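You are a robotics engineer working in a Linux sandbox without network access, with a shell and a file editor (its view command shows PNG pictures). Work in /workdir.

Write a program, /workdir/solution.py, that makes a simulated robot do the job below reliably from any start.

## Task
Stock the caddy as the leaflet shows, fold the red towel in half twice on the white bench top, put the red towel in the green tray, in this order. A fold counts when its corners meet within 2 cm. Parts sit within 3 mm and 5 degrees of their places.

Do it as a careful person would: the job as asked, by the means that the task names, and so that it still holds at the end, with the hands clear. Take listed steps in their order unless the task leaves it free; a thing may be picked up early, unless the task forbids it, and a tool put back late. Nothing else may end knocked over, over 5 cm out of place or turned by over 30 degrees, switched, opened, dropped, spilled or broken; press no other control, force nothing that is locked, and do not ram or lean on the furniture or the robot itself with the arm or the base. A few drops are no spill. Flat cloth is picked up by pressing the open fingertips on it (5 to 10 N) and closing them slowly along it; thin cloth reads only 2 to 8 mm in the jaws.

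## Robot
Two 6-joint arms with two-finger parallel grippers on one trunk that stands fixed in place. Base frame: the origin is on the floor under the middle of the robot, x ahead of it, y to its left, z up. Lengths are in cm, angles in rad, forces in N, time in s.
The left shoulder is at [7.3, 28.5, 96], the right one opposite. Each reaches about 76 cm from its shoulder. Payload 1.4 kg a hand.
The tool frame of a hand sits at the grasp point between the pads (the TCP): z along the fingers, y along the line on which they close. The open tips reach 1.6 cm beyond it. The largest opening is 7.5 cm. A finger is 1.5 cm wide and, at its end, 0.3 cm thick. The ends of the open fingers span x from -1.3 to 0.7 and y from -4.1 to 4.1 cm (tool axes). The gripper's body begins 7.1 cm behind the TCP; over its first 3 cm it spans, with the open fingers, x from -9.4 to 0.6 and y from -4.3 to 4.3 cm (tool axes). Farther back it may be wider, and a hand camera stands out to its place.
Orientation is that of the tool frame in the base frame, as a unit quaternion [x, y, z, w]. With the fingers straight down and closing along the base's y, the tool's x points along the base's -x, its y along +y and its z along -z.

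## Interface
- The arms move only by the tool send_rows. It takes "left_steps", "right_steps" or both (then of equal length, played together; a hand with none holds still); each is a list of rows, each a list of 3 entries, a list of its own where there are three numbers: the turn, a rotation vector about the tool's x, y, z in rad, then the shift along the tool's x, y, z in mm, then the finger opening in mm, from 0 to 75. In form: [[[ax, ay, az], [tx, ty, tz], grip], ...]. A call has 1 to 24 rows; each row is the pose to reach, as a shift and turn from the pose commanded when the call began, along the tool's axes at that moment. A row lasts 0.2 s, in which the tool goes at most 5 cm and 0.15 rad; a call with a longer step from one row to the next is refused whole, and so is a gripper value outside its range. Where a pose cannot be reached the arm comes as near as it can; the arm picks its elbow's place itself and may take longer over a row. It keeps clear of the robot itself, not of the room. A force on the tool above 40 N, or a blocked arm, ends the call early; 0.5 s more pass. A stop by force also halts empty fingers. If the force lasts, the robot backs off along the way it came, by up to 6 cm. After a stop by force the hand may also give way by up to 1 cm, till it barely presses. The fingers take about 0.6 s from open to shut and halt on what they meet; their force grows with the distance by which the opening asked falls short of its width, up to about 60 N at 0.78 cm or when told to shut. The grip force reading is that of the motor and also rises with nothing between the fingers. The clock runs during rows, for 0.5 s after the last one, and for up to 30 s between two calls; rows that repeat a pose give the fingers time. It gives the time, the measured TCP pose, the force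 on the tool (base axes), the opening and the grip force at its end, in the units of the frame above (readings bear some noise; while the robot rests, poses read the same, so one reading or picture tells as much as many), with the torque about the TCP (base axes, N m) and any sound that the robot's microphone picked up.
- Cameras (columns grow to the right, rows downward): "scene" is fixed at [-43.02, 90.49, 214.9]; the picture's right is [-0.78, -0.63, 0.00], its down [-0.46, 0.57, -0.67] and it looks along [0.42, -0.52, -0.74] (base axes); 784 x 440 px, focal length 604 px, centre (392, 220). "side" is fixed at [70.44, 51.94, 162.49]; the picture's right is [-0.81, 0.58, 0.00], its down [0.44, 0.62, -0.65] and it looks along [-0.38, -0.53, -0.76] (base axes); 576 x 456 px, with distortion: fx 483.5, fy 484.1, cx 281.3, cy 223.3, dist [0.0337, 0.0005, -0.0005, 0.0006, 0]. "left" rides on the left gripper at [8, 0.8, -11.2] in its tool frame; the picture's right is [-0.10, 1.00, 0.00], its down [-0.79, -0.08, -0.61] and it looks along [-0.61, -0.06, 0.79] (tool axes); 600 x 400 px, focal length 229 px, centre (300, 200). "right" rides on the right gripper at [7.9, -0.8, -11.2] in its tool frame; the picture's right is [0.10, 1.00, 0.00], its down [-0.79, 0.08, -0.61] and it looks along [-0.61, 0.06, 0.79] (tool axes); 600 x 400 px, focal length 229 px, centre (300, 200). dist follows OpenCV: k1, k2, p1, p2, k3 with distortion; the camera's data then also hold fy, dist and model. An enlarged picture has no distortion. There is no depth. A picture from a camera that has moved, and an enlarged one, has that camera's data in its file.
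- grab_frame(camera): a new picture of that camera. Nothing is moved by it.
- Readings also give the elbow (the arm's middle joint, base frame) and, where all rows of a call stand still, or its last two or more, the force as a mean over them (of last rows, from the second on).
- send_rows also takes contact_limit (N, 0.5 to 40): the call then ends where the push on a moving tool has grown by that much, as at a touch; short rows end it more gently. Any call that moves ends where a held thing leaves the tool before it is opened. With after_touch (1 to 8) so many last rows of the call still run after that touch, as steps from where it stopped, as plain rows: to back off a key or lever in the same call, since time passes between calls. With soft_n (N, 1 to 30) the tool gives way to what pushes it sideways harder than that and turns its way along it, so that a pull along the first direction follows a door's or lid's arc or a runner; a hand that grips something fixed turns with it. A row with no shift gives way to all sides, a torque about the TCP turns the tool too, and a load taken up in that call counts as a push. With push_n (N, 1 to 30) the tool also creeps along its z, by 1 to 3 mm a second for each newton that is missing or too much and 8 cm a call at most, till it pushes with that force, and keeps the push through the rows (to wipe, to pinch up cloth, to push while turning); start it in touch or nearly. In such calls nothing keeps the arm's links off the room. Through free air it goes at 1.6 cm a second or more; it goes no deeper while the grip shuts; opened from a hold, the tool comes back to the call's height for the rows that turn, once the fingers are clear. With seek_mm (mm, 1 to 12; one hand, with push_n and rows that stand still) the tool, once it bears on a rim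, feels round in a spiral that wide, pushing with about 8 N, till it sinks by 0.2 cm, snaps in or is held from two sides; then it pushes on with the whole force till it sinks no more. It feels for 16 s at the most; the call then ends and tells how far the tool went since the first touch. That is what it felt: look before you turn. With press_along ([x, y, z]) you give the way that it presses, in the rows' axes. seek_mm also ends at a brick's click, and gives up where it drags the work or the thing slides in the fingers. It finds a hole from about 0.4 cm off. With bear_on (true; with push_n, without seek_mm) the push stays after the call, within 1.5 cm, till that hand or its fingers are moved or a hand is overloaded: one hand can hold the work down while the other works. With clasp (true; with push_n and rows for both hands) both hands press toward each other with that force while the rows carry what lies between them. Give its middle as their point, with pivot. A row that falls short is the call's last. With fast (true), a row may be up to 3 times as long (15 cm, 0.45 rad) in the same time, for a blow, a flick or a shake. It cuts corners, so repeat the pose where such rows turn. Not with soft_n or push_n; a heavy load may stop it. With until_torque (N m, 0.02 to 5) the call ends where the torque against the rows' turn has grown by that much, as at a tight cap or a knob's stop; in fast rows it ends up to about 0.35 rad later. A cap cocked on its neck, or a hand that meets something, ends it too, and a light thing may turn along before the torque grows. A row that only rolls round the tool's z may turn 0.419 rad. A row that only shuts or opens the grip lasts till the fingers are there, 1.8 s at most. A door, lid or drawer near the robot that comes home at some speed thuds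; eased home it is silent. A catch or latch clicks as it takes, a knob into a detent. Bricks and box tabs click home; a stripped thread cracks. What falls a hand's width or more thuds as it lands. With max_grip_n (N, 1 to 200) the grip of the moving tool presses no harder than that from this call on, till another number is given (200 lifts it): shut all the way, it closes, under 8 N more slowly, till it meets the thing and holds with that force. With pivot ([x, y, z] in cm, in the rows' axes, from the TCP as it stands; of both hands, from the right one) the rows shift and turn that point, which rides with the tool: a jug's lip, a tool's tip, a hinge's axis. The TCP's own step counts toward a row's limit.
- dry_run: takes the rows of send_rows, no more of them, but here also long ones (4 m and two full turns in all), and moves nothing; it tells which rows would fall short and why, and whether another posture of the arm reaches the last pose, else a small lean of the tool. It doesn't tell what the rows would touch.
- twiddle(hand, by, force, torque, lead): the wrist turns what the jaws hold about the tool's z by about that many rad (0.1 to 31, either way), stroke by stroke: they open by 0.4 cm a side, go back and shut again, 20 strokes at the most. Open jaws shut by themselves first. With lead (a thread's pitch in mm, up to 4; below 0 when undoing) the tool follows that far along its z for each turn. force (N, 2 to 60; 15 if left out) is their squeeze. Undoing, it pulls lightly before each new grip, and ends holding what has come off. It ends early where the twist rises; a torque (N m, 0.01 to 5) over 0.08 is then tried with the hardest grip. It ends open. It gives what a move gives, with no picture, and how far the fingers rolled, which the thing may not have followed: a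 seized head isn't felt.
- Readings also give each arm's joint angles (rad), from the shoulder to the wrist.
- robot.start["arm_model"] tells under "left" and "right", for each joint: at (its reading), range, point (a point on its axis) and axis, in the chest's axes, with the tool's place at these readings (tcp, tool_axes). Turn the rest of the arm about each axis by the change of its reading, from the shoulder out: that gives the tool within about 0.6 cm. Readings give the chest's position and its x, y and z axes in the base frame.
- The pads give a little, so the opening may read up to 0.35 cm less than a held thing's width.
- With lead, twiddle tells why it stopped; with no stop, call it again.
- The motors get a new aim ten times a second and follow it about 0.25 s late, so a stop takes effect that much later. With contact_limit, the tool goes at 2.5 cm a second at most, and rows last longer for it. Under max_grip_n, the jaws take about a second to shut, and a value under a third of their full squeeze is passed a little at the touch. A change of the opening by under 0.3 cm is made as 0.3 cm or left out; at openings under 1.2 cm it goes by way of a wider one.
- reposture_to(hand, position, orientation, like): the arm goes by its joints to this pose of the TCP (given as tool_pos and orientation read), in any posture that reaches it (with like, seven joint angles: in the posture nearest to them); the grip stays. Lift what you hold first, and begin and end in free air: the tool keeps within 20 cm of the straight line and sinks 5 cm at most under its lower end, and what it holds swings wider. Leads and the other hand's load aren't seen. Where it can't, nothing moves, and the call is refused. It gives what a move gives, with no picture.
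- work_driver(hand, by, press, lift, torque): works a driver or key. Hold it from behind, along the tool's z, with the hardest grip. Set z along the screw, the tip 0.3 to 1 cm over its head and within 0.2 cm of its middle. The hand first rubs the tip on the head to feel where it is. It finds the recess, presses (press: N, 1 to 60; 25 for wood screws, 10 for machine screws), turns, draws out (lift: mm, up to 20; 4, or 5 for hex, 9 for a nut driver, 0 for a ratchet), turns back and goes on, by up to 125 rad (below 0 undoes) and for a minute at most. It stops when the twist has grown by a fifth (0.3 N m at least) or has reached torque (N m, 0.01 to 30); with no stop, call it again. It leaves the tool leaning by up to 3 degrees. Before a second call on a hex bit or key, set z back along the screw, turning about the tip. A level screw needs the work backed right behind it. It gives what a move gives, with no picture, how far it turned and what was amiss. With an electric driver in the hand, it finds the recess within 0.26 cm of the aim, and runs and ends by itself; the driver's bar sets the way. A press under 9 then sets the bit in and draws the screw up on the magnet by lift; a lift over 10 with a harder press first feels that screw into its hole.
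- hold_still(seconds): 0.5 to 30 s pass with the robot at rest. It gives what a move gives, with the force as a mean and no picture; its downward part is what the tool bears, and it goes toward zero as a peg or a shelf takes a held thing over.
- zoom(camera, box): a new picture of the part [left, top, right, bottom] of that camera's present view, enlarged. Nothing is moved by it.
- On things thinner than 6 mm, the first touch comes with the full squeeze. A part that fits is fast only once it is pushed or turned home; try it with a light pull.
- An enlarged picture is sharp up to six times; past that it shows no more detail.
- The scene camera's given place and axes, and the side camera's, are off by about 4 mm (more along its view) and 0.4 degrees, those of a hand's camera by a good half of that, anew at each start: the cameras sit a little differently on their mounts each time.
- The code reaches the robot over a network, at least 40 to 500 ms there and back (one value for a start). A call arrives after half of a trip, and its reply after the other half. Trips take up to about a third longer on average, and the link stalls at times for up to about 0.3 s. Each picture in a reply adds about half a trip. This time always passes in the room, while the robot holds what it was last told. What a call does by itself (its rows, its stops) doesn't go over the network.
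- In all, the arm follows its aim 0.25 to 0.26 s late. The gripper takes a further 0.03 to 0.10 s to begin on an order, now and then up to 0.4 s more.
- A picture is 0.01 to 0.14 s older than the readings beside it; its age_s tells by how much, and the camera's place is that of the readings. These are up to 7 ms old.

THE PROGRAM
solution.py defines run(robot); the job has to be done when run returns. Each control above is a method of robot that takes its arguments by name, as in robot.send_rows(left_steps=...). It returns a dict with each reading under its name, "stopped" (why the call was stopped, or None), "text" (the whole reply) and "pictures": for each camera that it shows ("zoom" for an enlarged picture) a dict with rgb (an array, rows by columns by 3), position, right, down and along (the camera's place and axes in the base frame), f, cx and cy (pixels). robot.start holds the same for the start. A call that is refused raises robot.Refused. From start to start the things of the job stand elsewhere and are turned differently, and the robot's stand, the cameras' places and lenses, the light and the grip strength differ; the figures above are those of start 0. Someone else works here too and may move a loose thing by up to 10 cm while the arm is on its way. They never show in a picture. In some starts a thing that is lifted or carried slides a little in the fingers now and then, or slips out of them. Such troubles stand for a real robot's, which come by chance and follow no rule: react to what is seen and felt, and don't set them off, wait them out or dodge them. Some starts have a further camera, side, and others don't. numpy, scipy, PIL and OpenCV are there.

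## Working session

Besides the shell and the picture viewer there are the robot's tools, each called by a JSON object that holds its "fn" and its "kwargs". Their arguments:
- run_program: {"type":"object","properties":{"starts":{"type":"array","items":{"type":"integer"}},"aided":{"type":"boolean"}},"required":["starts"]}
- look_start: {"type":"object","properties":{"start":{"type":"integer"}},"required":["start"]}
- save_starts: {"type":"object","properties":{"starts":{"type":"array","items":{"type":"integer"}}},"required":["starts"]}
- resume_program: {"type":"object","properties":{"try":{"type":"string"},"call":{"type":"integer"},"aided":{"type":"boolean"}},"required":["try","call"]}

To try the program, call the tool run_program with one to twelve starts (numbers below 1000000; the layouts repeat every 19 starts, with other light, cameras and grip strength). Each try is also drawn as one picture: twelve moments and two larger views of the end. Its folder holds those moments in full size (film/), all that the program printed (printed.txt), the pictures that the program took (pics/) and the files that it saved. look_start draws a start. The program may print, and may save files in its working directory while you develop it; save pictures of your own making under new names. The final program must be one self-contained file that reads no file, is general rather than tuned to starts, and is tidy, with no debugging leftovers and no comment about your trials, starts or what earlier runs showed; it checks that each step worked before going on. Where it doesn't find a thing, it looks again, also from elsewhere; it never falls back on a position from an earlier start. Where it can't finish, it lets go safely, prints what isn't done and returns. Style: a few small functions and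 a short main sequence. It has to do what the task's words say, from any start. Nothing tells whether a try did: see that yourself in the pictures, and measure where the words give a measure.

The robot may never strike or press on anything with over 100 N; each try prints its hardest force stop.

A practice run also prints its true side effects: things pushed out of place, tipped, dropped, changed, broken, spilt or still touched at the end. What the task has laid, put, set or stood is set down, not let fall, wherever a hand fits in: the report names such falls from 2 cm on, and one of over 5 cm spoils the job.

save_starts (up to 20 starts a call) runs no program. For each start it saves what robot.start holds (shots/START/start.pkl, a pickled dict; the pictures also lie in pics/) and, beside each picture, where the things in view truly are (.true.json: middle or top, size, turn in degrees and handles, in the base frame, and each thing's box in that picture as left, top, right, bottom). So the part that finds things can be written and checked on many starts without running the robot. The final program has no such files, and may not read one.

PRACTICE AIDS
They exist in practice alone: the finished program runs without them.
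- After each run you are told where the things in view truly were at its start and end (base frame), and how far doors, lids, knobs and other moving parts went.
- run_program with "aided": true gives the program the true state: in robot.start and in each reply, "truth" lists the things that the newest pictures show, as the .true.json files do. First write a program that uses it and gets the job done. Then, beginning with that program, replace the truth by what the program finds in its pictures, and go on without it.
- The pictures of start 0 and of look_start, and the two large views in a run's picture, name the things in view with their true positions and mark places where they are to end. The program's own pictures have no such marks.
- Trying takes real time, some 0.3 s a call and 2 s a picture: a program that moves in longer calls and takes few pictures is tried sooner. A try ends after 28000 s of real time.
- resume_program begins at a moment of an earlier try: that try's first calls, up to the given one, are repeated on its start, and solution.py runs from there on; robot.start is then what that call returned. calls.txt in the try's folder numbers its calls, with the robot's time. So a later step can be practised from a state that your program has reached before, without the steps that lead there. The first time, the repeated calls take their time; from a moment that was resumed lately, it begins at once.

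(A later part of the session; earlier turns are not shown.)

```bash
cd /workdir/dev && cat > q32.py <<'EOF'
import glob,re,sys,numpy as np
def nums(s): return [float(x) for x in re.findall(r'-?\d+\.?\d*',s)]
def cor(l): return np.array(nums(l.split(' w ')[1])[2:14]).reshape(4,3),nums(l.split(' w ')[1])[:2]
for d in sorted(glob.glob(f'/workdir/runs/{sys.argv[1]}_*')):
    L=[re.sub(r'^\[[^]]*\] ','',l.rstrip()) for l in open(d+'/log.txt')]
    I=[i for i,l in enumerate(L) if l.startswith('<fold_strip')]
    if not I: continue
    i=I[-1];J=[k for k in range(i,len(L)) if L[k].startswith(('<relay','<lay_in'))]
    if not J: continue
    C,_=cor(L[i]);o=np.argsort(C[:,2]);o=[0,1,2,3] if o[0]==0 else [1,0,3,2] if o[0]==1 else list(o)
    S=L[i:J[0]+1];n=[s for s in S if s.startswith('  nip ')][-1];e=nums(n)[:2]
    N,w=cor([s for s in S if 'nipped' in s][-1]);car=[s for s in S if 'carried' in s];H,w2=cor(car[0]);tip=nums(car[0].split('tips')[1]);E,_=cor(S[-1]);w3=cor(car[-1])[1]
    f=lambda v:' '.join('%4.1f'%x for x in v)
    print(d.split('start')[1],'F2',f(C[o,1]-e[1]),'| w %.2f %.2f %.2f'%(w[0],w2[0],w3[0]),'| hang z',f(H[o,2]-tip[2]),'y',f(H[o,1]-tip[1]),'| laid',f(E[o,1]-E[o,1].max()))
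EOF
python3 q32.py 022; python3 q22.py 022 | cut -c1-175
```

```text
133 F2 -0.1 -0.4 -0.0 -1.6 | w 1.26 1.18 1.15 | hang z -1.0  0.8  2.3  5.7 y  3.0  4.1  4.4  2.1 | laid -1.7 -0.6  0.0 -1.4
135 F2 -0.6 -0.9 -0.5 -1.8 | w 1.23 1.16 1.12 | hang z  0.1  0.7  2.3  6.1 y  1.3  2.4  3.1  0.8 | laid -0.8 -0.3  0.0 -1.6
138 F2 -1.8 -2.3 -1.0 -2.4 | w 1.13 1.09 1.06 | hang z -2.0  0.2  0.6  4.3 y  2.1  3.0  3.3  0.8 | laid -1.4 -1.1  0.0 -1.7
140 F2 -0.4 -0.8  0.2 -1.6 | w 1.33 1.27 1.20 | hang z -1.2  1.3  1.7  5.4 y  3.3  3.1  3.8 -0.1 | laid -1.7 -1.8  0.0 -1.5
143 F2 -0.6 -1.0  0.0 -1.6 | w 1.16 1.12 1.09 | hang z -1.3  0.3  2.9  6.2 y  2.7  3.6  3.5  0.8 | laid -1.3 -1.0  0.0 -1.7
146 F2  0.3 -0.1  0.2 -1.9 | w 1.66 1.58 1.54 | hang z -0.3  1.4  4.0  4.6 y  3.7  4.2  3.0 -0.8 | laid -0.3  0.0 -0.8 -2.5
148 F2 -0.7 -1.2 -0.5 -1.8 | w 1.13 1.09 1.05 | hang z -0.5  1.2  2.7  5.9 y  3.2  3.9  4.8  2.3 | laid -1.8 -1.0  0.0 -1.1
149 F2 -1.1 -1.5 -0.4 -2.2 | w 1.17 1.11 1.08 | hang z -0.8  0.7  2.1  5.0 y  3.0  3.6  4.1  0.4 | laid -1.0 -1.0  0.0 -1.5
150 F2 -0.4 -0.8  0.4 -1.4 | w 1.14 1.07 1.06 | hang z  0.2  1.1  2.6  5.3 y  3.3  3.6  4.4  1.1 | laid -2.3 -2.1  0.0 -1.3
151 F2 -0.6  0.0  1.2 -0.7 | w 1.11 1.04 1.04 | hang z  0.1  0.2  1.5  5.8 y  4.8  3.1  3.8  0.4 | laid -2.7 -0.4  0.0 -1.8
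022_146  rel   0.6 w 0.70 0.48 F1R [ 1.2 -0.2  0. ] nipped23 [ 1.9 -0.2  1.5] z3 0.5 | c2-c3 [ 1.1  2.1 -1.1] c1-c0 [ 1.1 -0.4] c2-c1 [0.5 0.3]
022_135  rel  -2.4 w 0.70 0.68 F1R [1.3 0.  0. ] nipped23 [ 2.  -0.4 -0.9] z3 1.4 | c2-c3 [1.6 1.3 0.2] c1-c0 [ 0.9 -0.3] c2-c1 [0.4 0.4]
022_149  rel   0.4 w 0.90 0.69 F1R [ 0.7 -0.1  0.6] nipped23 [1.  0.3 2.2] z3 0.3 | c2-c3 [ 0.4  1.8 -0.7] c1-c0 [ 1.4 -0.4] c2-c1 [-0.6  1.1]
022_150  rel   0.5 w 0.83 0.69 F1R [ 1.2 -0.1  0.4] nipped23 [1.3 0.  1.8] z3 0.6 | c2-c3 [ 0.9  1.8 -0.5] c1-c0 [ 1.  -0.4] c2-c1 [-0.1  1.2]
022_133  rel   0.4 w 0.89 0.70 F1R [ 1.2 -0.3 -0.1] nipped23 [1.9 0.3 2. ] z3 0.4 | c2-c3 [ 0.9  1.6 -0.2] c1-c0 [ 1.  -0.3] c2-c1 [0.2 0.4]
022_148  rel   0.2 w 0.86 0.70 F1R [ 1.4  0.  -0.1] nipped23 [ 1.2 -0.1  0.8] z3 0.3 | c2-c3 [ 0.7  1.3 -0.1] c1-c0 [ 0.6 -0.5] c2-c1 [0.1 0.7]
022_138  rel   0.4 w 0.88 0.71 F1R [1.5 0.  0. ] nipped23 [1.5 0.  0.8] z3 0.3 | c2-c3 [ 1.2  1.4 -0.2] c1-c0 [ 1.2 -0.5] c2-c1 [0.  1.3]
022_151  rel   0.4 w 0.88 0.71 F1R [0.7 0.2 1.2] nipped23 [ 0.6 -0.5  1.6] z3 0.4 | c2-c3 [ 0.6  1.9 -1.2] c1-c0 [1.4 0.6] c2-c1 [-0.4  1.2]
022_143  rel   0.6 w 0.99 0.75 F1R [ 0.7 -0.1  0.4] nipped23 [1.  0.5 1.3] z3 1.1 | c2-c3 [ 0.6  1.6 -0.3] c1-c0 [ 0.9 -0.4] c2-c1 [-0.3  1. ]
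022_134  rel   0.5 w 0.88 0.78 F1R [1.5 0.2 0. ] nipped23 [ 1.5 -0.6  1.4] z3 0.8 | c2-c3 [ 1.3  1.8 -0.2] c1-c0 [1. 0.] c2-c1 [0.  0.5]
022_140  rel   0.4 w 0.88 0.78 F1R [ 0.8 -0.2  0.6] nipped23 [ 0.4 -0.3  0.6] z3 1.3 | c2-c3 [ 0.5  1.8 -0.2] c1-c0 [ 1.1 -0.3] c2-c1 [-0.8  1. ]
```

```bash
cd /workdir && ls runs | cut -c1-3 | uniq -c | tr '\n' ' '; echo; for d in runs/0*; do f=$d/log.txt; [ -f $f ] || f=$d/printed.txt; n=$(grep -c "\] take " $f 2>/dev/null); s=$(sed '/STOCKED/,$d' $f | grep -nE "left the tool|slipped|thud|PUTBACK|seated False|take [a-z]+ False" | sed -E 's/^[0-9]+:\[([0-9]+)[^]]*\]/\1/; s/stopped in row//; s/; the comm.*//' | cut -c1-70 | head -4 | tr '\n' ';'); [ -n "$s" ] && [ "$n" -gt 0 ] && echo "${d#runs/} takes=$n $s"; done | cut -c1-230 | tail -45
```

```text
      1 002       3 003       2 004      10 005      12 006      12 007       1 008       1 009       1 010      12 011      12 012      12 013      12 014      12 015      12 016      12 017      12 018       1 019       1 020       1 021      12 022       1 023 
006_start0 takes=1 153 STOP  3 (left hand): the held thing left the tool;
006_start1 takes=10 199 take grey False 3.98 0.1 moved [0. 0.] tilt 15;
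006_start11 takes=7 285   seated False (array([-0.1 , -0.  , -2.25]), 0);
006_start13 takes=12 128 take horn False 5.82 0.0 moved [0. 0.] tilt 22;207 take teal False 4.06 0.0 moved [0. 0.] tilt 28;226 take teal False 4.06 0.0 moved [0. 0.] tilt 28;
006_start14 takes=1 219 STOP  4 (left hand): the held thing left the tool;
006_start15 takes=1 217 STOP  5 (right hand): the held thing left the tool;
006_start18 takes=4 64 take spray False 5.3 0.0 moved [ 0.09 -0.15] tilt 7;88 take spray False 5.33 0.2 moved [ 0.12 -0.07] tilt 7;112 take spray False 5.28 0.1 moved [ 0.1  -0.16] tilt 7;136 take spray False 5.28 0.0 moved [ 0.08
006_start2 takes=1 196 STOP  5 (left hand): the held thing left the tool;268 STOP  5 (left hand): the held thing left the tool;
006_start4 takes=8 152 take grey False 4.19 0.1 moved [0. 0.] tilt 15;299   seated False (array([-0.2 ,  0.1 , -2.25]), 0);434 STOP  2 (right hand): the held thing left the tool;473 STOP  8 (left hand): the held thing left the too
006_start7 takes=10 192 take horn False 5.79 0.1 moved [0. 0.] tilt 21;
007_start0 takes=10 304 take pink False 4.45 0.0 moved [0. 0.] tilt 24;
007_start14 takes=6 119 take horn False 5.8 0.1 moved [0. 0.] tilt 50;134 take horn False 5.8 0.2 moved [0. 0.] tilt 50;148 take horn False 5.84 0.0 moved [0. 0.] tilt 50;163 take horn False 5.86 0.0 moved [0. 0.] tilt 50;
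007_start15 takes=1 174 NOTE heard heard: thud sight;
007_start6 takes=3 118 NOTE heard heard: thud survey;
011_start15 takes=8 192 STOP  5 (right hand): the held thing left the tool;212 STOP  6 (right hand): the held thing left the tool;242 take teal False 3.99 0.1 moved [0. 0.] tilt 12;271 take teal False 3.99 0.1 moved [0. 0.] tilt 1
011_start4 takes=10 427 PUTBACK green;
011_start6 takes=4 91 STOP  7 (right hand): the held thing left the tool;174   seated False (array([-4.7 , -4.3 , -4.25]), 90);
012_start21 takes=11 262 PUTBACK horn;401 STOP  7 (right hand): the held thing left the tool;
012_start25 takes=10 108 take horn False 5.82 0.0 moved [0. 0.] tilt 12;
012_start27 takes=10 294 PUTBACK horn;
012_start28 takes=10 346 PUTBACK yellow;
012_start34 takes=11 87 PUTBACK spray;376 STOP  1 (right hand): the held thing left the tool;377 take blue False 4.36 0.0 moved [1.32 0.34] tilt 21;423 take blue False 4.36 0.1 moved [0.36 0.01] tilt 21;
013_start41 takes=10 242 PUTBACK horn;
013_start42 takes=3 296 PUTBACK horn;
013_start46 takes=5 285 PUTBACK horn;429 PUTBACK horn;719 NOTE heard heard: thud laid1;
014_start59 takes=6 374 PUTBACK horn;419 take horn False 5.87 0.0 moved [0. 0.] tilt 13;457 take horn False 5.71 0.1 moved [0. 0.] tilt 12;492 take horn False 5.92 0.1 moved [0. 0.] tilt 13;
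014_start63 takes=10 191 PUTBACK horn;
014_start64 takes=6 213 PUTBACK horn;325 PUTBACK horn;438 PUTBACK horn;551 PUTBACK horn;
014_start65 takes=12 146 take horn False 5.83 0.1 moved [0. 0.] tilt 13;266 PUTBACK horn;322 STOP  7 (right hand): the held thing left the tool;
014_start69 takes=10 59 STOP  5 (right hand): the held thing left the tool;
015_start58 takes=10 182 STOP  6 (right hand): the held thing left the tool;
015_start70 takes=12 94 STOP  5 (right hand): the held thing left the tool;119 STOP  5 (right hand): the held thing left the tool;219 STOP  5 (right hand): the held thing left the tool;
015_start78 takes=4 240 PUTBACK grey;
015_start84 takes=5 345 PUTBACK teal;
016_start108 takes=10 78 STOP  6 (right hand): the held thing left the tool;157 STOP  5 (right hand): the held thing left the tool;213 STOP  6 (right hand): the held thing left the tool;255 take teal False 4.06 0.0 moved [0. 0.] t
018_start115 takes=10 330 PUTBACK yellow;
```

```bash
cd /workdir && cat src/d_items.py; sed -n 1,75p src/b_vision.py
```

```text
# ---------------------------------------------------------------- the things to stock

# Round things as cylinders from the label up, each (radius, bottom, top, coloured, rounding of the top edge).
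# A wax block as half its thickness, half its length and its height.
ZINC = [(1.3, 1.35, 3.5, True, 0), (1.27, 4.7, 7.1, True, 0.2)]
STACKS = {"spray": [(1.75, 1.95, 7.4, True, 0), (1.085, 8.74, 10.9, False, 0.24)],
          "lotion": [(2.25, 2.44, 8.6, True, 0), (1.28, 10.22, 12.0, False, 0.24)],
          "horn": [(2.0, 1.74, 6.3, True, 0), (0.76, 7.6, 9.1, False, 0), (1.78, 12.48, 12.5, True, 0.02)],
          "yellow": ZINC, "blue": ZINC, "green": ZINC, "pink": ZINC}
WAX, WAX_BAND, WAX_ROUND = (1.11, 4.1, 5.5), 2.37, 0.42
GRIP_HEIGHT = {"spray": 6.6, "lotion": 7.7, "horn": 6.1, "grey": 4.9, "teal": 4.9,
               "yellow": 6.0, "blue": 6.0, "green": 6.0, "pink": 6.0}


def thickness(name):
    return 2 * (STACKS[name][0][0] if name in STACKS else WAX[0])


def height(name):
    return STACKS[name][-1][2] if name in STACKS else WAX[2]


def gap(points, T, half, radius, top):
    """How far points are from an upright box with rounded edges."""
    p = apply(inv(T), points)
    flat = abs(p[..., :2]) - half
    both = np.stack([norm(np.maximum(flat, 0), axis=-1) + np.minimum(flat.max(-1), 0) - radius, p[..., 2] - top], -1)
    return norm(np.maximum(both, 0), axis=-1) + np.minimum(both.max(-1), 0)


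def solids(name, T):
    if name in STACKS:
        return [(T, (0, 0), radius, min(top + 0.9, height(name))) for radius, _, top, *_ in STACKS[name]]
    return [(T, WAX[:2], 0, WAX[2])]


def round_outline(name, eye):
    """The edges of a round thing that are seen from a place in its frame."""
    parts = []
    for radius, bottom, top, coloured, rounding in STACKS[name]:
        colour, flank = name if coloured else None, np.degrees(np.arccos(min(radius / norm(eye[:2]), 1)))
        levels = np.linspace(bottom, top - rounding, 8 if parts else 16)
        N = np.repeat(np.c_[ray(heading(eye) + np.array([-flank, flank])), [0, 0]], len(levels), 0)
        sides = colour, segments(radius * N + np.tile(levels, 2)[:, None] * UP, UP), N
        N = np.c_[ray(heading(eye) + np.linspace(-0.85, 0.85, 20) * flank), np.zeros(20)]
        hem = None if parts else name, segments(radius * N + bottom * UP, np.cross(N, UP)), np.tile(-UP, (20, 1))
        parts += [hem] if top - bottom < 1 else [sides] if parts and coloured else [sides, hem]
    N = np.c_[ray(heading(eye) + np.linspace(110, 250, 20)), np.zeros(20)]
    core = (radius - rounding) * N + (top - rounding) * UP
    return parts + [(colour, *rounded_edge(core, np.cross(N, UP), N + UP, rounding, eye))]


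def rounded_edge(core, along, outward, rounding, eye):
    """The outline of an edge that is rounded about a line of points, and its normals."""
    N = unit(np.cross(along, core - eye))
    N *= np.sign((N * outward).sum(-1, keepdims=True))
    return segments(core + rounding * N, along), N


def wax_outline(name, eye):
    """The same for a wax block: its outline, and the borders of its band on the faces in sight."""
    axes, centre = np.eye(3), UP * WAX[2] / 2
    half = np.array(WAX) - centre
    faces = [(k, s) for k in range(3) for s in (-1, 1)]
    seen = [(k, s) for k, s in faces if s * (eye - centre)[k] > half[k] - WAX_ROUND]
    parts = []
    for k, s in seen:
        for j, t in [(j, t) for j, t in faces if j != k and (j, t) not in seen]:
            i, outward = 3 - j - k, s * axes[k] + t * axes[j]
            run = np.linspace(-1, 1, int(5 * half[i]) + 2) * (half[i] - WAX_ROUND)
            core = centre + (half - WAX_ROUND) * outward + run[:, None] * axes[i]
            P, N = rounded_edge(core, axes[i], outward, WAX_ROUND, eye)
            banded = abs(core[:, 1]) < WAX_BAND
            parts += [(colour, P[which], N[which]) for colour, which in ((name, banded), (None, ~banded)) if which.any()]
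        for t in (-1, 1) if k != 1 and s * (eye - centre)[k] > half[k] + 2 else ():
            run = np.linspace(-1, 1, 10)[:, None] * (half[2 - k] - WAX_ROUND) * axes[2 - k]
            border = centre + s * half * axes[k] + t * WAX_BAND * axes[1] + run
            parts.append((name, segments(border, axes[2 - k]), np.tile(t * axes[1], (10, 1))))
    return parts


def item_outline(name, T=np.eye(4)):
    """The outline of a thing that has the pose T in the frame to be fitted."""
    def outline(eye):
        parts = (round_outline if name in STACKS else wax_outline)(name, apply(inv(T), eye))
        return [(colour, apply(T, P), N @ T[:3, :3].T) for colour, P, N in parts]
    return outline


def hull(name, T, margin=0.0, bottom=0.0):
    """Points round a thing, from some height up."""
    if name not in STACKS:
        x, y = np.add(WAX[:2], margin)
        return apply(T, grid([-x, x], [-y, y], [bottom, WAX[2] + margin]).reshape(-1, 3))
    rings = [(STACKS[name][0][0], bottom)] + [(radius, min(top + 0.9, height(name))) for radius, _, top, *_ in STACKS[name]]
    return apply(T, [(*(radius + margin) * d, z) for radius, z in rings for d in ray(np.arange(0, 360, 20))])


def round_evidence(view, name, feet, yaw):
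    """How much a round thing seems to stand at each place, and how much of it is in sight there."""
    radius, bottom, top, *_ = STACKS[name][0]
    top = height(name) if STACKS[name] is ZINC else top
    toward = unit((view.T[:3, 3] - feet) * [1, 1, 0])
    aside = np.cross(UP, toward)

    def look(spots):
        uv = view.project(np.stack([feet + a * toward + b * aside + z * UP for a, b, z in spots], 1))
        return view.sample(view.like(name), uv).mean(1), view.clear(uv).mean(1)

    levels = np.linspace(bottom + 0.5, top - 0.3, 5)
    inner, seen = look([(a * radius, b * radius, z) for a, b in ((1, 0), (0.5, 0.7), (0.5, -0.7)) for z in levels])
    flanks, _ = look([(0, b * (radius + 0.7), z) for b in (-1, 1) for z in levels])
    ends, _ = look([(radius + 0.5, 0, 0), (-STACKS[name][-1][0] - 0.5, 0, height(name) + 0.5)])
    return inner - 0.8 * flanks - 0.4 * ends, seen


def wax_evidence(view, name, feet, yaw):
    """The same for a wax block: a coloured band between two pale ends."""
    R = standing((0, 0), yaw)[:3, :3]
    face = np.sign((view.T[:3, 3] - feet) @ R[:, 0])[:, None] * R[:, 0]

    def look(image, ys):
        spots = [feet + face * x + y * R[:, 1] + z * UP for y in ys for x, z in ((-0.5, 5.5), (0.5, 5.5), (1.1, 4.7))]
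        uv = view.project(np.stack(spots, 1))
        return view.sample(image, uv).mean(1), view.clear(uv).mean(1)

    band, seen = look(view.like(name), (-1.6, 0, 1.6))
    dark, _ = look(view.light, (-1.6, 0, 1.6))
    pale = np.minimum(*[look(view.like("pale"), (s * 2.9, s * 3.5))[0] for s in (-1, 1)])
    light = np.minimum(*[look(view.light, (s * 2.9, s * 3.5))[0] for s in (-1, 1)])
    return np.sqrt(band) * pale * np.clip((light - dark) / 0.45, 0, 1), seen


def candidates(views, name, places, count):
    """The poses among the places, well apart, at which the views show most of a thing's colours."""
    feet = np.c_[places, np.full(len(places), BENCH)]
    middle = feet + UP * 5
    feet = feet[sum(view.sample(view.like(name), view.project(middle[:, None]))[:, 0] for view in views) > 0.15]
    if not len(feet):
        return []
    yaws, scores = [0] if name in STACKS else range(0, 180, 10), []
    for yaw in yaws:
        found = np.array([(round_evidence if name in STACKS else wax_evidence)(view, name, feet, yaw) for view in views])
        weight = np.clip(found[:, 1] * 2.5 - 1.5, 0, 1)
        scores.append((found[:, 0] * weight).sum(0) / (weight.sum(0) + 0.5))
    scores, poses = np.array(scores), []
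    while len(poses) < count and scores.max() > 0.1:
        k, i = np.unravel_index(scores.argmax(), scores.shape)
        poses.append(standing(feet[i], yaws[k]))
        scores[:, norm(feet - feet[i], axis=1) < (1.3 if name in STACKS else 1.8)] = 0
    return poses


def fit_standing(view, name, T):
    """Fit a thing that stands near a pose. Returns its pose and the share of its edges that fit."""
    spread = [0.006, 0.006, 0 if name in STACKS else 0.15, 1.0, 1.0, 0.15]
    x, _, share = fit_outline(view, item_outline(name), T, np.diag(np.square(spread)), 0.7)
    F = nudged(T, x)
    middle = apply(F, UP * GRIP_HEIGHT[name])
    return standing(middle, heading(F[:, 0])), share


def in_sight(view, name, T):
    return view.clear(view.project(hull(name, T))).mean() > 0.75


def search_item(views, name, places, count=16):
    """The pose among the places at which a thing's edges fit the views best, and how well they do."""
    best = 0.0, None
    for T in candidates(views, name, places, count):
        fits = [fit_standing(view, name, T) for view in views if in_sight(view, name, T)]
        for F, _ in fits:
            alike = [(G, share) for G, share in fits if norm(G[:2, 3] - F[:2, 3]) < 0.8]
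            score = sum(share for _, share in alike) / (0.5 + 0.5 * len(fits))
            best = max(best, (score, max(alike, key=lambda fit: fit[1])[0]), key=lambda option: option[0])
        if best[0] > 0.9:
            break
    return best[::-1]


# ---------------------------------------------------------------- pictures

# Colours as (red over green, blue over yellow), in logarithms against the bench top, with their spread.
COLOURS = {"horn": (1.05, -0.65, 0.2), "lotion": (0.62, -1.1, 0.16), "spray": (0.3, 0.55, 0.2),
           "teal": (-0.7, 0.45, 0.17), "grey": (-0.09, 0.2, 0.09), "pink": (0.48, 0.04, 0.12),
           "green": (-0.55, -0.08, 0.18), "blue": (-0.4, 0.7, 0.17), "yellow": (0.17, -1.15, 0.16),
           "towel": (0.55, -0.25, 0.22), "tray": (-0.45, -0.08, 0.18)}


def camera_pose(picture):
    axes = np.stack([picture["right"], picture["down"], picture["along"]], 1)
    return pose(picture["position"], Rotation.from_matrix(axes).as_matrix())


class View:
    """A picture with its camera's pose."""

    def __init__(self, camera, picture, T, white):
        self.camera, self.rgb = camera, picture["rgb"].astype(np.float32)
        self.read, self.T, self.f = camera_pose(picture), T, picture["f"]
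        self.centre = np.array([picture["cx"], picture["cy"]])
        self.size = np.array(self.rgb.shape[1::-1])
        self.white = self.bench_colour() if white is None else white
        r, g, b = np.log((cv2.GaussianBlur(self.rgb, (0, 0), 0.7) + 15) / (self.white + 15)).transpose(2, 0, 1).astype(np.float32)
        self.hue, self.light = np.dstack([r - g, b - (r + g) / 2]), (r + g + b) / 3
        self.tones = np.dstack([self.hue, self.light])
        self.maps, self.free = {}, np.ones(self.light.shape, np.uint8)

    def bench_colour(self):
        uv = self.project(grid(np.arange(36, 70), np.arange(-55, 56), [BENCH])[:, :, 0])
        seen = self.sample(self.rgb, uv).reshape(-1, 3)
        pale = seen[(seen.min(1) > 0.6 * seen.max(1)) & (seen.mean(1) > 70)]
        return np.median(pale if len(pale) > 20 else self.rgb.reshape(-1, 3), 0)

    def project(self, points):
        p = apply(inv(self.T), points)
        return self.centre + self.f * p[..., :2] / np.maximum(p[..., 2:], 0.5)

    def rays(self, uv):
        d = (np.asarray(uv) - self.centre) / self.f
        return np.concatenate([d, np.ones_like(d[..., :1])], -1) @ self.T[:3, :3].T

    def on_level(self, uv, z):
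        d = self.rays(uv)
        return self.T[:3, 3] + d * (z - self.T[2, 3]) / np.minimum(d[..., 2:], -0.01)

    def inside(self, uv, margin=2):
        return ((uv > margin) & (uv < self.size - margin)).all(-1)

    def hide(self, points):
        """Mark the part of the picture that a convex thing covers."""
        cv2.fillConvexPoly(self.free, cv2.convexHull(np.clip(self.project(points), -2e4, 2e4).astype(np.int32)), 0)

    def hide_hand(self, from_camera, opening):
        palm = grid([-9.4, 1.2], [-4.6, 4.6], [-6.0, -13.0]).reshape(-1, 3)
        for part in (finger_points(opening, -1), finger_points(opening, 1), palm):
            self.hide(apply(self.T @ from_camera, part))

    def clear(self, uv):
        u, v = np.moveaxis(np.clip(uv, 0, self.size - 1).astype(int), -1, 0)
        return self.inside(uv) & (self.free[v, u] > 0)

    @staticmethod
    def sample(image, uv):
        return cv2.remap(image, np.clip(uv - 0.5, -9e3, 9e3).astype(np.float32), None, cv2.INTER_LINEAR)

    def like(self, colour):
        """For each pixel, how much it looks like the colour, from 0 to 1."""
        if colour == "pale" and colour not in self.maps:
            self.maps[colour] = np.clip(2.2 - norm(self.hue, axis=2) / 0.2, 0, 1) * np.clip(self.light * 4 + 3, 0, 1)
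        if colour not in self.maps:
            *hue, spread = COLOURS[colour]
            u = unit(np.array(hue))
```

```bash
cd /workdir && for r in 015_start70 016_start108 015_start58 014_start69 014_start65 012_start21 011_start15 011_start6; do echo "== $r"; sed '/STOCKED/,$d' runs/$r/log.txt | grep -B1 -A3 "left the tool" | sed -E 's/^\[([0-9]+) [0-9]+ (p[0-9]+)\]/\1 \2/; s/; the comm.*//; s/survey \{(.{60}).*/survey \1/' | cut -c1-135 | head -16; done
```

```text
== 015_start70
91 p21 take lotion True 4.42 36.6 moved [ 0.22 -0.17] tilt 21
94 p21 STOP stopped in row 5 (right hand): the held thing left the tool
104 p24 survey 'lotion': [39.3, -49.2], 'horn': [27.7, -21.8], 'teal': [31.
116 p26 take lotion True 4.4 33.3 moved [ 0.08 -0.26] tilt 21
119 p26 STOP stopped in row 5 (right hand): the held thing left the tool
128 p29 survey 'lotion': [38.8, -48.2], 'horn': [27.6, -21.8], 'teal': [31.
140 p31 take lotion True 4.42 37.9 moved [ 0.24 -0.27] tilt 21
144 p32   sight lotion foot [-10.85  -0.28  15.37] dheld [-0.05  0.05 -0.08] 1.0 err [ 0.03 -0.03  0.07] tilt 1.8 3
--
217 p41 take grey True 2.16 37.2 moved [-0.08  0.25] tilt 14
219 p41 STOP stopped in row 5 (right hand): the held thing left the tool
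228 p44 survey 'teal': [31.5, -54.5], 'yellow': [32.9, -12.9], 'blue': [48.
241 p45 take grey True 2.16 33.8 moved [-0.09  0.09] tilt 14
248 p46   sight grey foot [-8.38  5.06 18.57] dheld [ 0.19 -0.06 -0.02] 1.2 err [ 0.08 -0.09  0.01] tilt 4.4 4
== 016_start108
75 p21 take lotion True 4.43 37.1 moved [ 0.05 -0.2 ] tilt 21
78 p21 STOP stopped in row 6 (right hand): the held thing left the tool
86 p24 survey 'lotion': [39.3, -49.9], 'horn': [27.5, -21.9], 'teal': [31.
98 p26 take lotion True 4.42 33.8 moved [ 0.18 -0.11] tilt 21
102 p27   SLID lotion [ 0.   -0.01  0.    0.15 -0.02  0.29]
--
155 p35 take grey True 2.15 36.3 moved [-0.09  0.15] tilt 14
157 p35 STOP stopped in row 5 (right hand): the held thing left the tool
164 p38 survey 'teal': [31.5, -54.5], 'yellow': [33.0, -12.6], 'blue': [48.
176 p39 take grey True 2.16 33.4 moved [ 0.12 -0.24] tilt 14
183 p40   sight grey foot [-8.41  5.27 18.5 ] dheld [-0.03  0.19  0.04] 0.9 err [ 0.22 -0.04 -0.06] tilt 4.0 4
--
211 p43 take teal True 2.15 33.5 moved [-0.28  0.2 ] tilt 28
213 p43 STOP stopped in row 6 (right hand): the held thing left the tool
239 p52 survey 'teal': [31.7, -55.9], 'yellow': [32.0, -13.0], 'blue': [50.
255 p54 LOOKAGAIN teal None
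== 015_start58
180 p34 take teal True 2.14 35.8 moved [-0.31  0.09] tilt 0
182 p34 STOP stopped in row 6 (right hand): the held thing left the tool
190 p37 survey 'teal': [26.1, -26.5], 'yellow': [34.5, -30.7], 'blue': [26.
198 p38 take teal True 2.14 35.9 moved [-0.19 -0.07] tilt 0
203 p39   sight teal foot [-7.29 -5.13 18.67] dheld [ 0.05  0.08 -0.04] 0.5 err [ 0.19 -0.04 -0.  ] tilt 16.9 17
== 014_start69
56 p16 take spray True 3.38 35.4 moved [0.09 0.34] tilt 28
59 p16 STOP stopped in row 5 (right hand): the held thing left the tool
69 p19 survey 'spray': [41.3, -30.7], 'lotion': [34.6, -11.8], 'horn': [41
81 p21 take spray True 3.41 35.0 moved [0.06 0.22] tilt 28
85 p22   sight spray foot [-12.89   1.99  17.05] dheld [ 0.01 -0.07  0.13] 0.5 err [ 0.17  0.05 -0.13] tilt 6.1 6
== 014_start65
319 p60 take horn True 4.03 35.9 moved [-0.16  0.17] tilt 22
322 p60 STOP stopped in row 7 (right hand): the held thing left the tool
332 p63 survey 'horn': [28.3, -45.9], 'teal': [35.3, -61.5], 'yellow': [30.
345 p65 take horn True 4.01 34.3 moved [ 0.08 -0.1 ] tilt 22
351 p66   sight horn foot [-9.89 -5.53 16.52] dheld [ 0.   -0.05  0.23] 0.7 err [ 0.12 -0.11 -0.34] tilt 3.5 6
== 012_start21
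398 p52 take teal True 2.14 39.2 moved [-0.07 -0.02] tilt 21
401 p52 STOP stopped in row 7 (right hand): the held thing left the tool
412 p55 survey 'teal': [39.4, -48.8], 'yellow': [49.1, -22.9], 'blue': [45.
423 p56 take teal True 2.14 40.5 moved [-0.12 -0.21] tilt 21
433 p57   sight teal foot [-9.66 -7.55 18.69] dheld [ 0.18 -0.09 -0.13] 0.2 err [-9.63  2.34 20.94] tilt 1.5 0
== 011_start15
190 p31 take teal True 2.15 35.7 moved [ 0.05 -0.01] tilt 7
192 p31 STOP stopped in row 5 (right hand): the held thing left the tool
201 p34 survey 'teal': [37.1, -60.0], 'yellow': [39.4, -39.2], 'blue': [54.
210 p35 take teal True 2.15 36.1 moved [0.01 0.11] tilt 7
212 p35 STOP stopped in row 6 (right hand): the held thing left the tool
232 p44 survey 'teal': [34.8, -55.3], 'yellow': [39.4, -39.2], 'blue': [54.
242 p46 LOOKAGAIN teal None
242 p46 take teal False 3.99 0.1 moved [0. 0.] tilt 12
== 011_start6
88 p22 take lotion True 4.4 36.4 moved [-0.06 -0.07] tilt 21
91 p22 STOP stopped in row 7 (right hand): the held thing left the tool
107 p28 survey 'lotion': [33.8, -32.0], 'horn': [53.0, -9.2], 'teal': [36.2
116 p29 take lotion True 4.4 38.4 moved [ 0.01 -0.24] tilt 21
120 p30   sight  foot [-9.41  4.87 15.71] dheld [ 0.2   0.12 -0.03] 0.2 err [0.07 0.08 0.  ] tilt 2.5 3
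```

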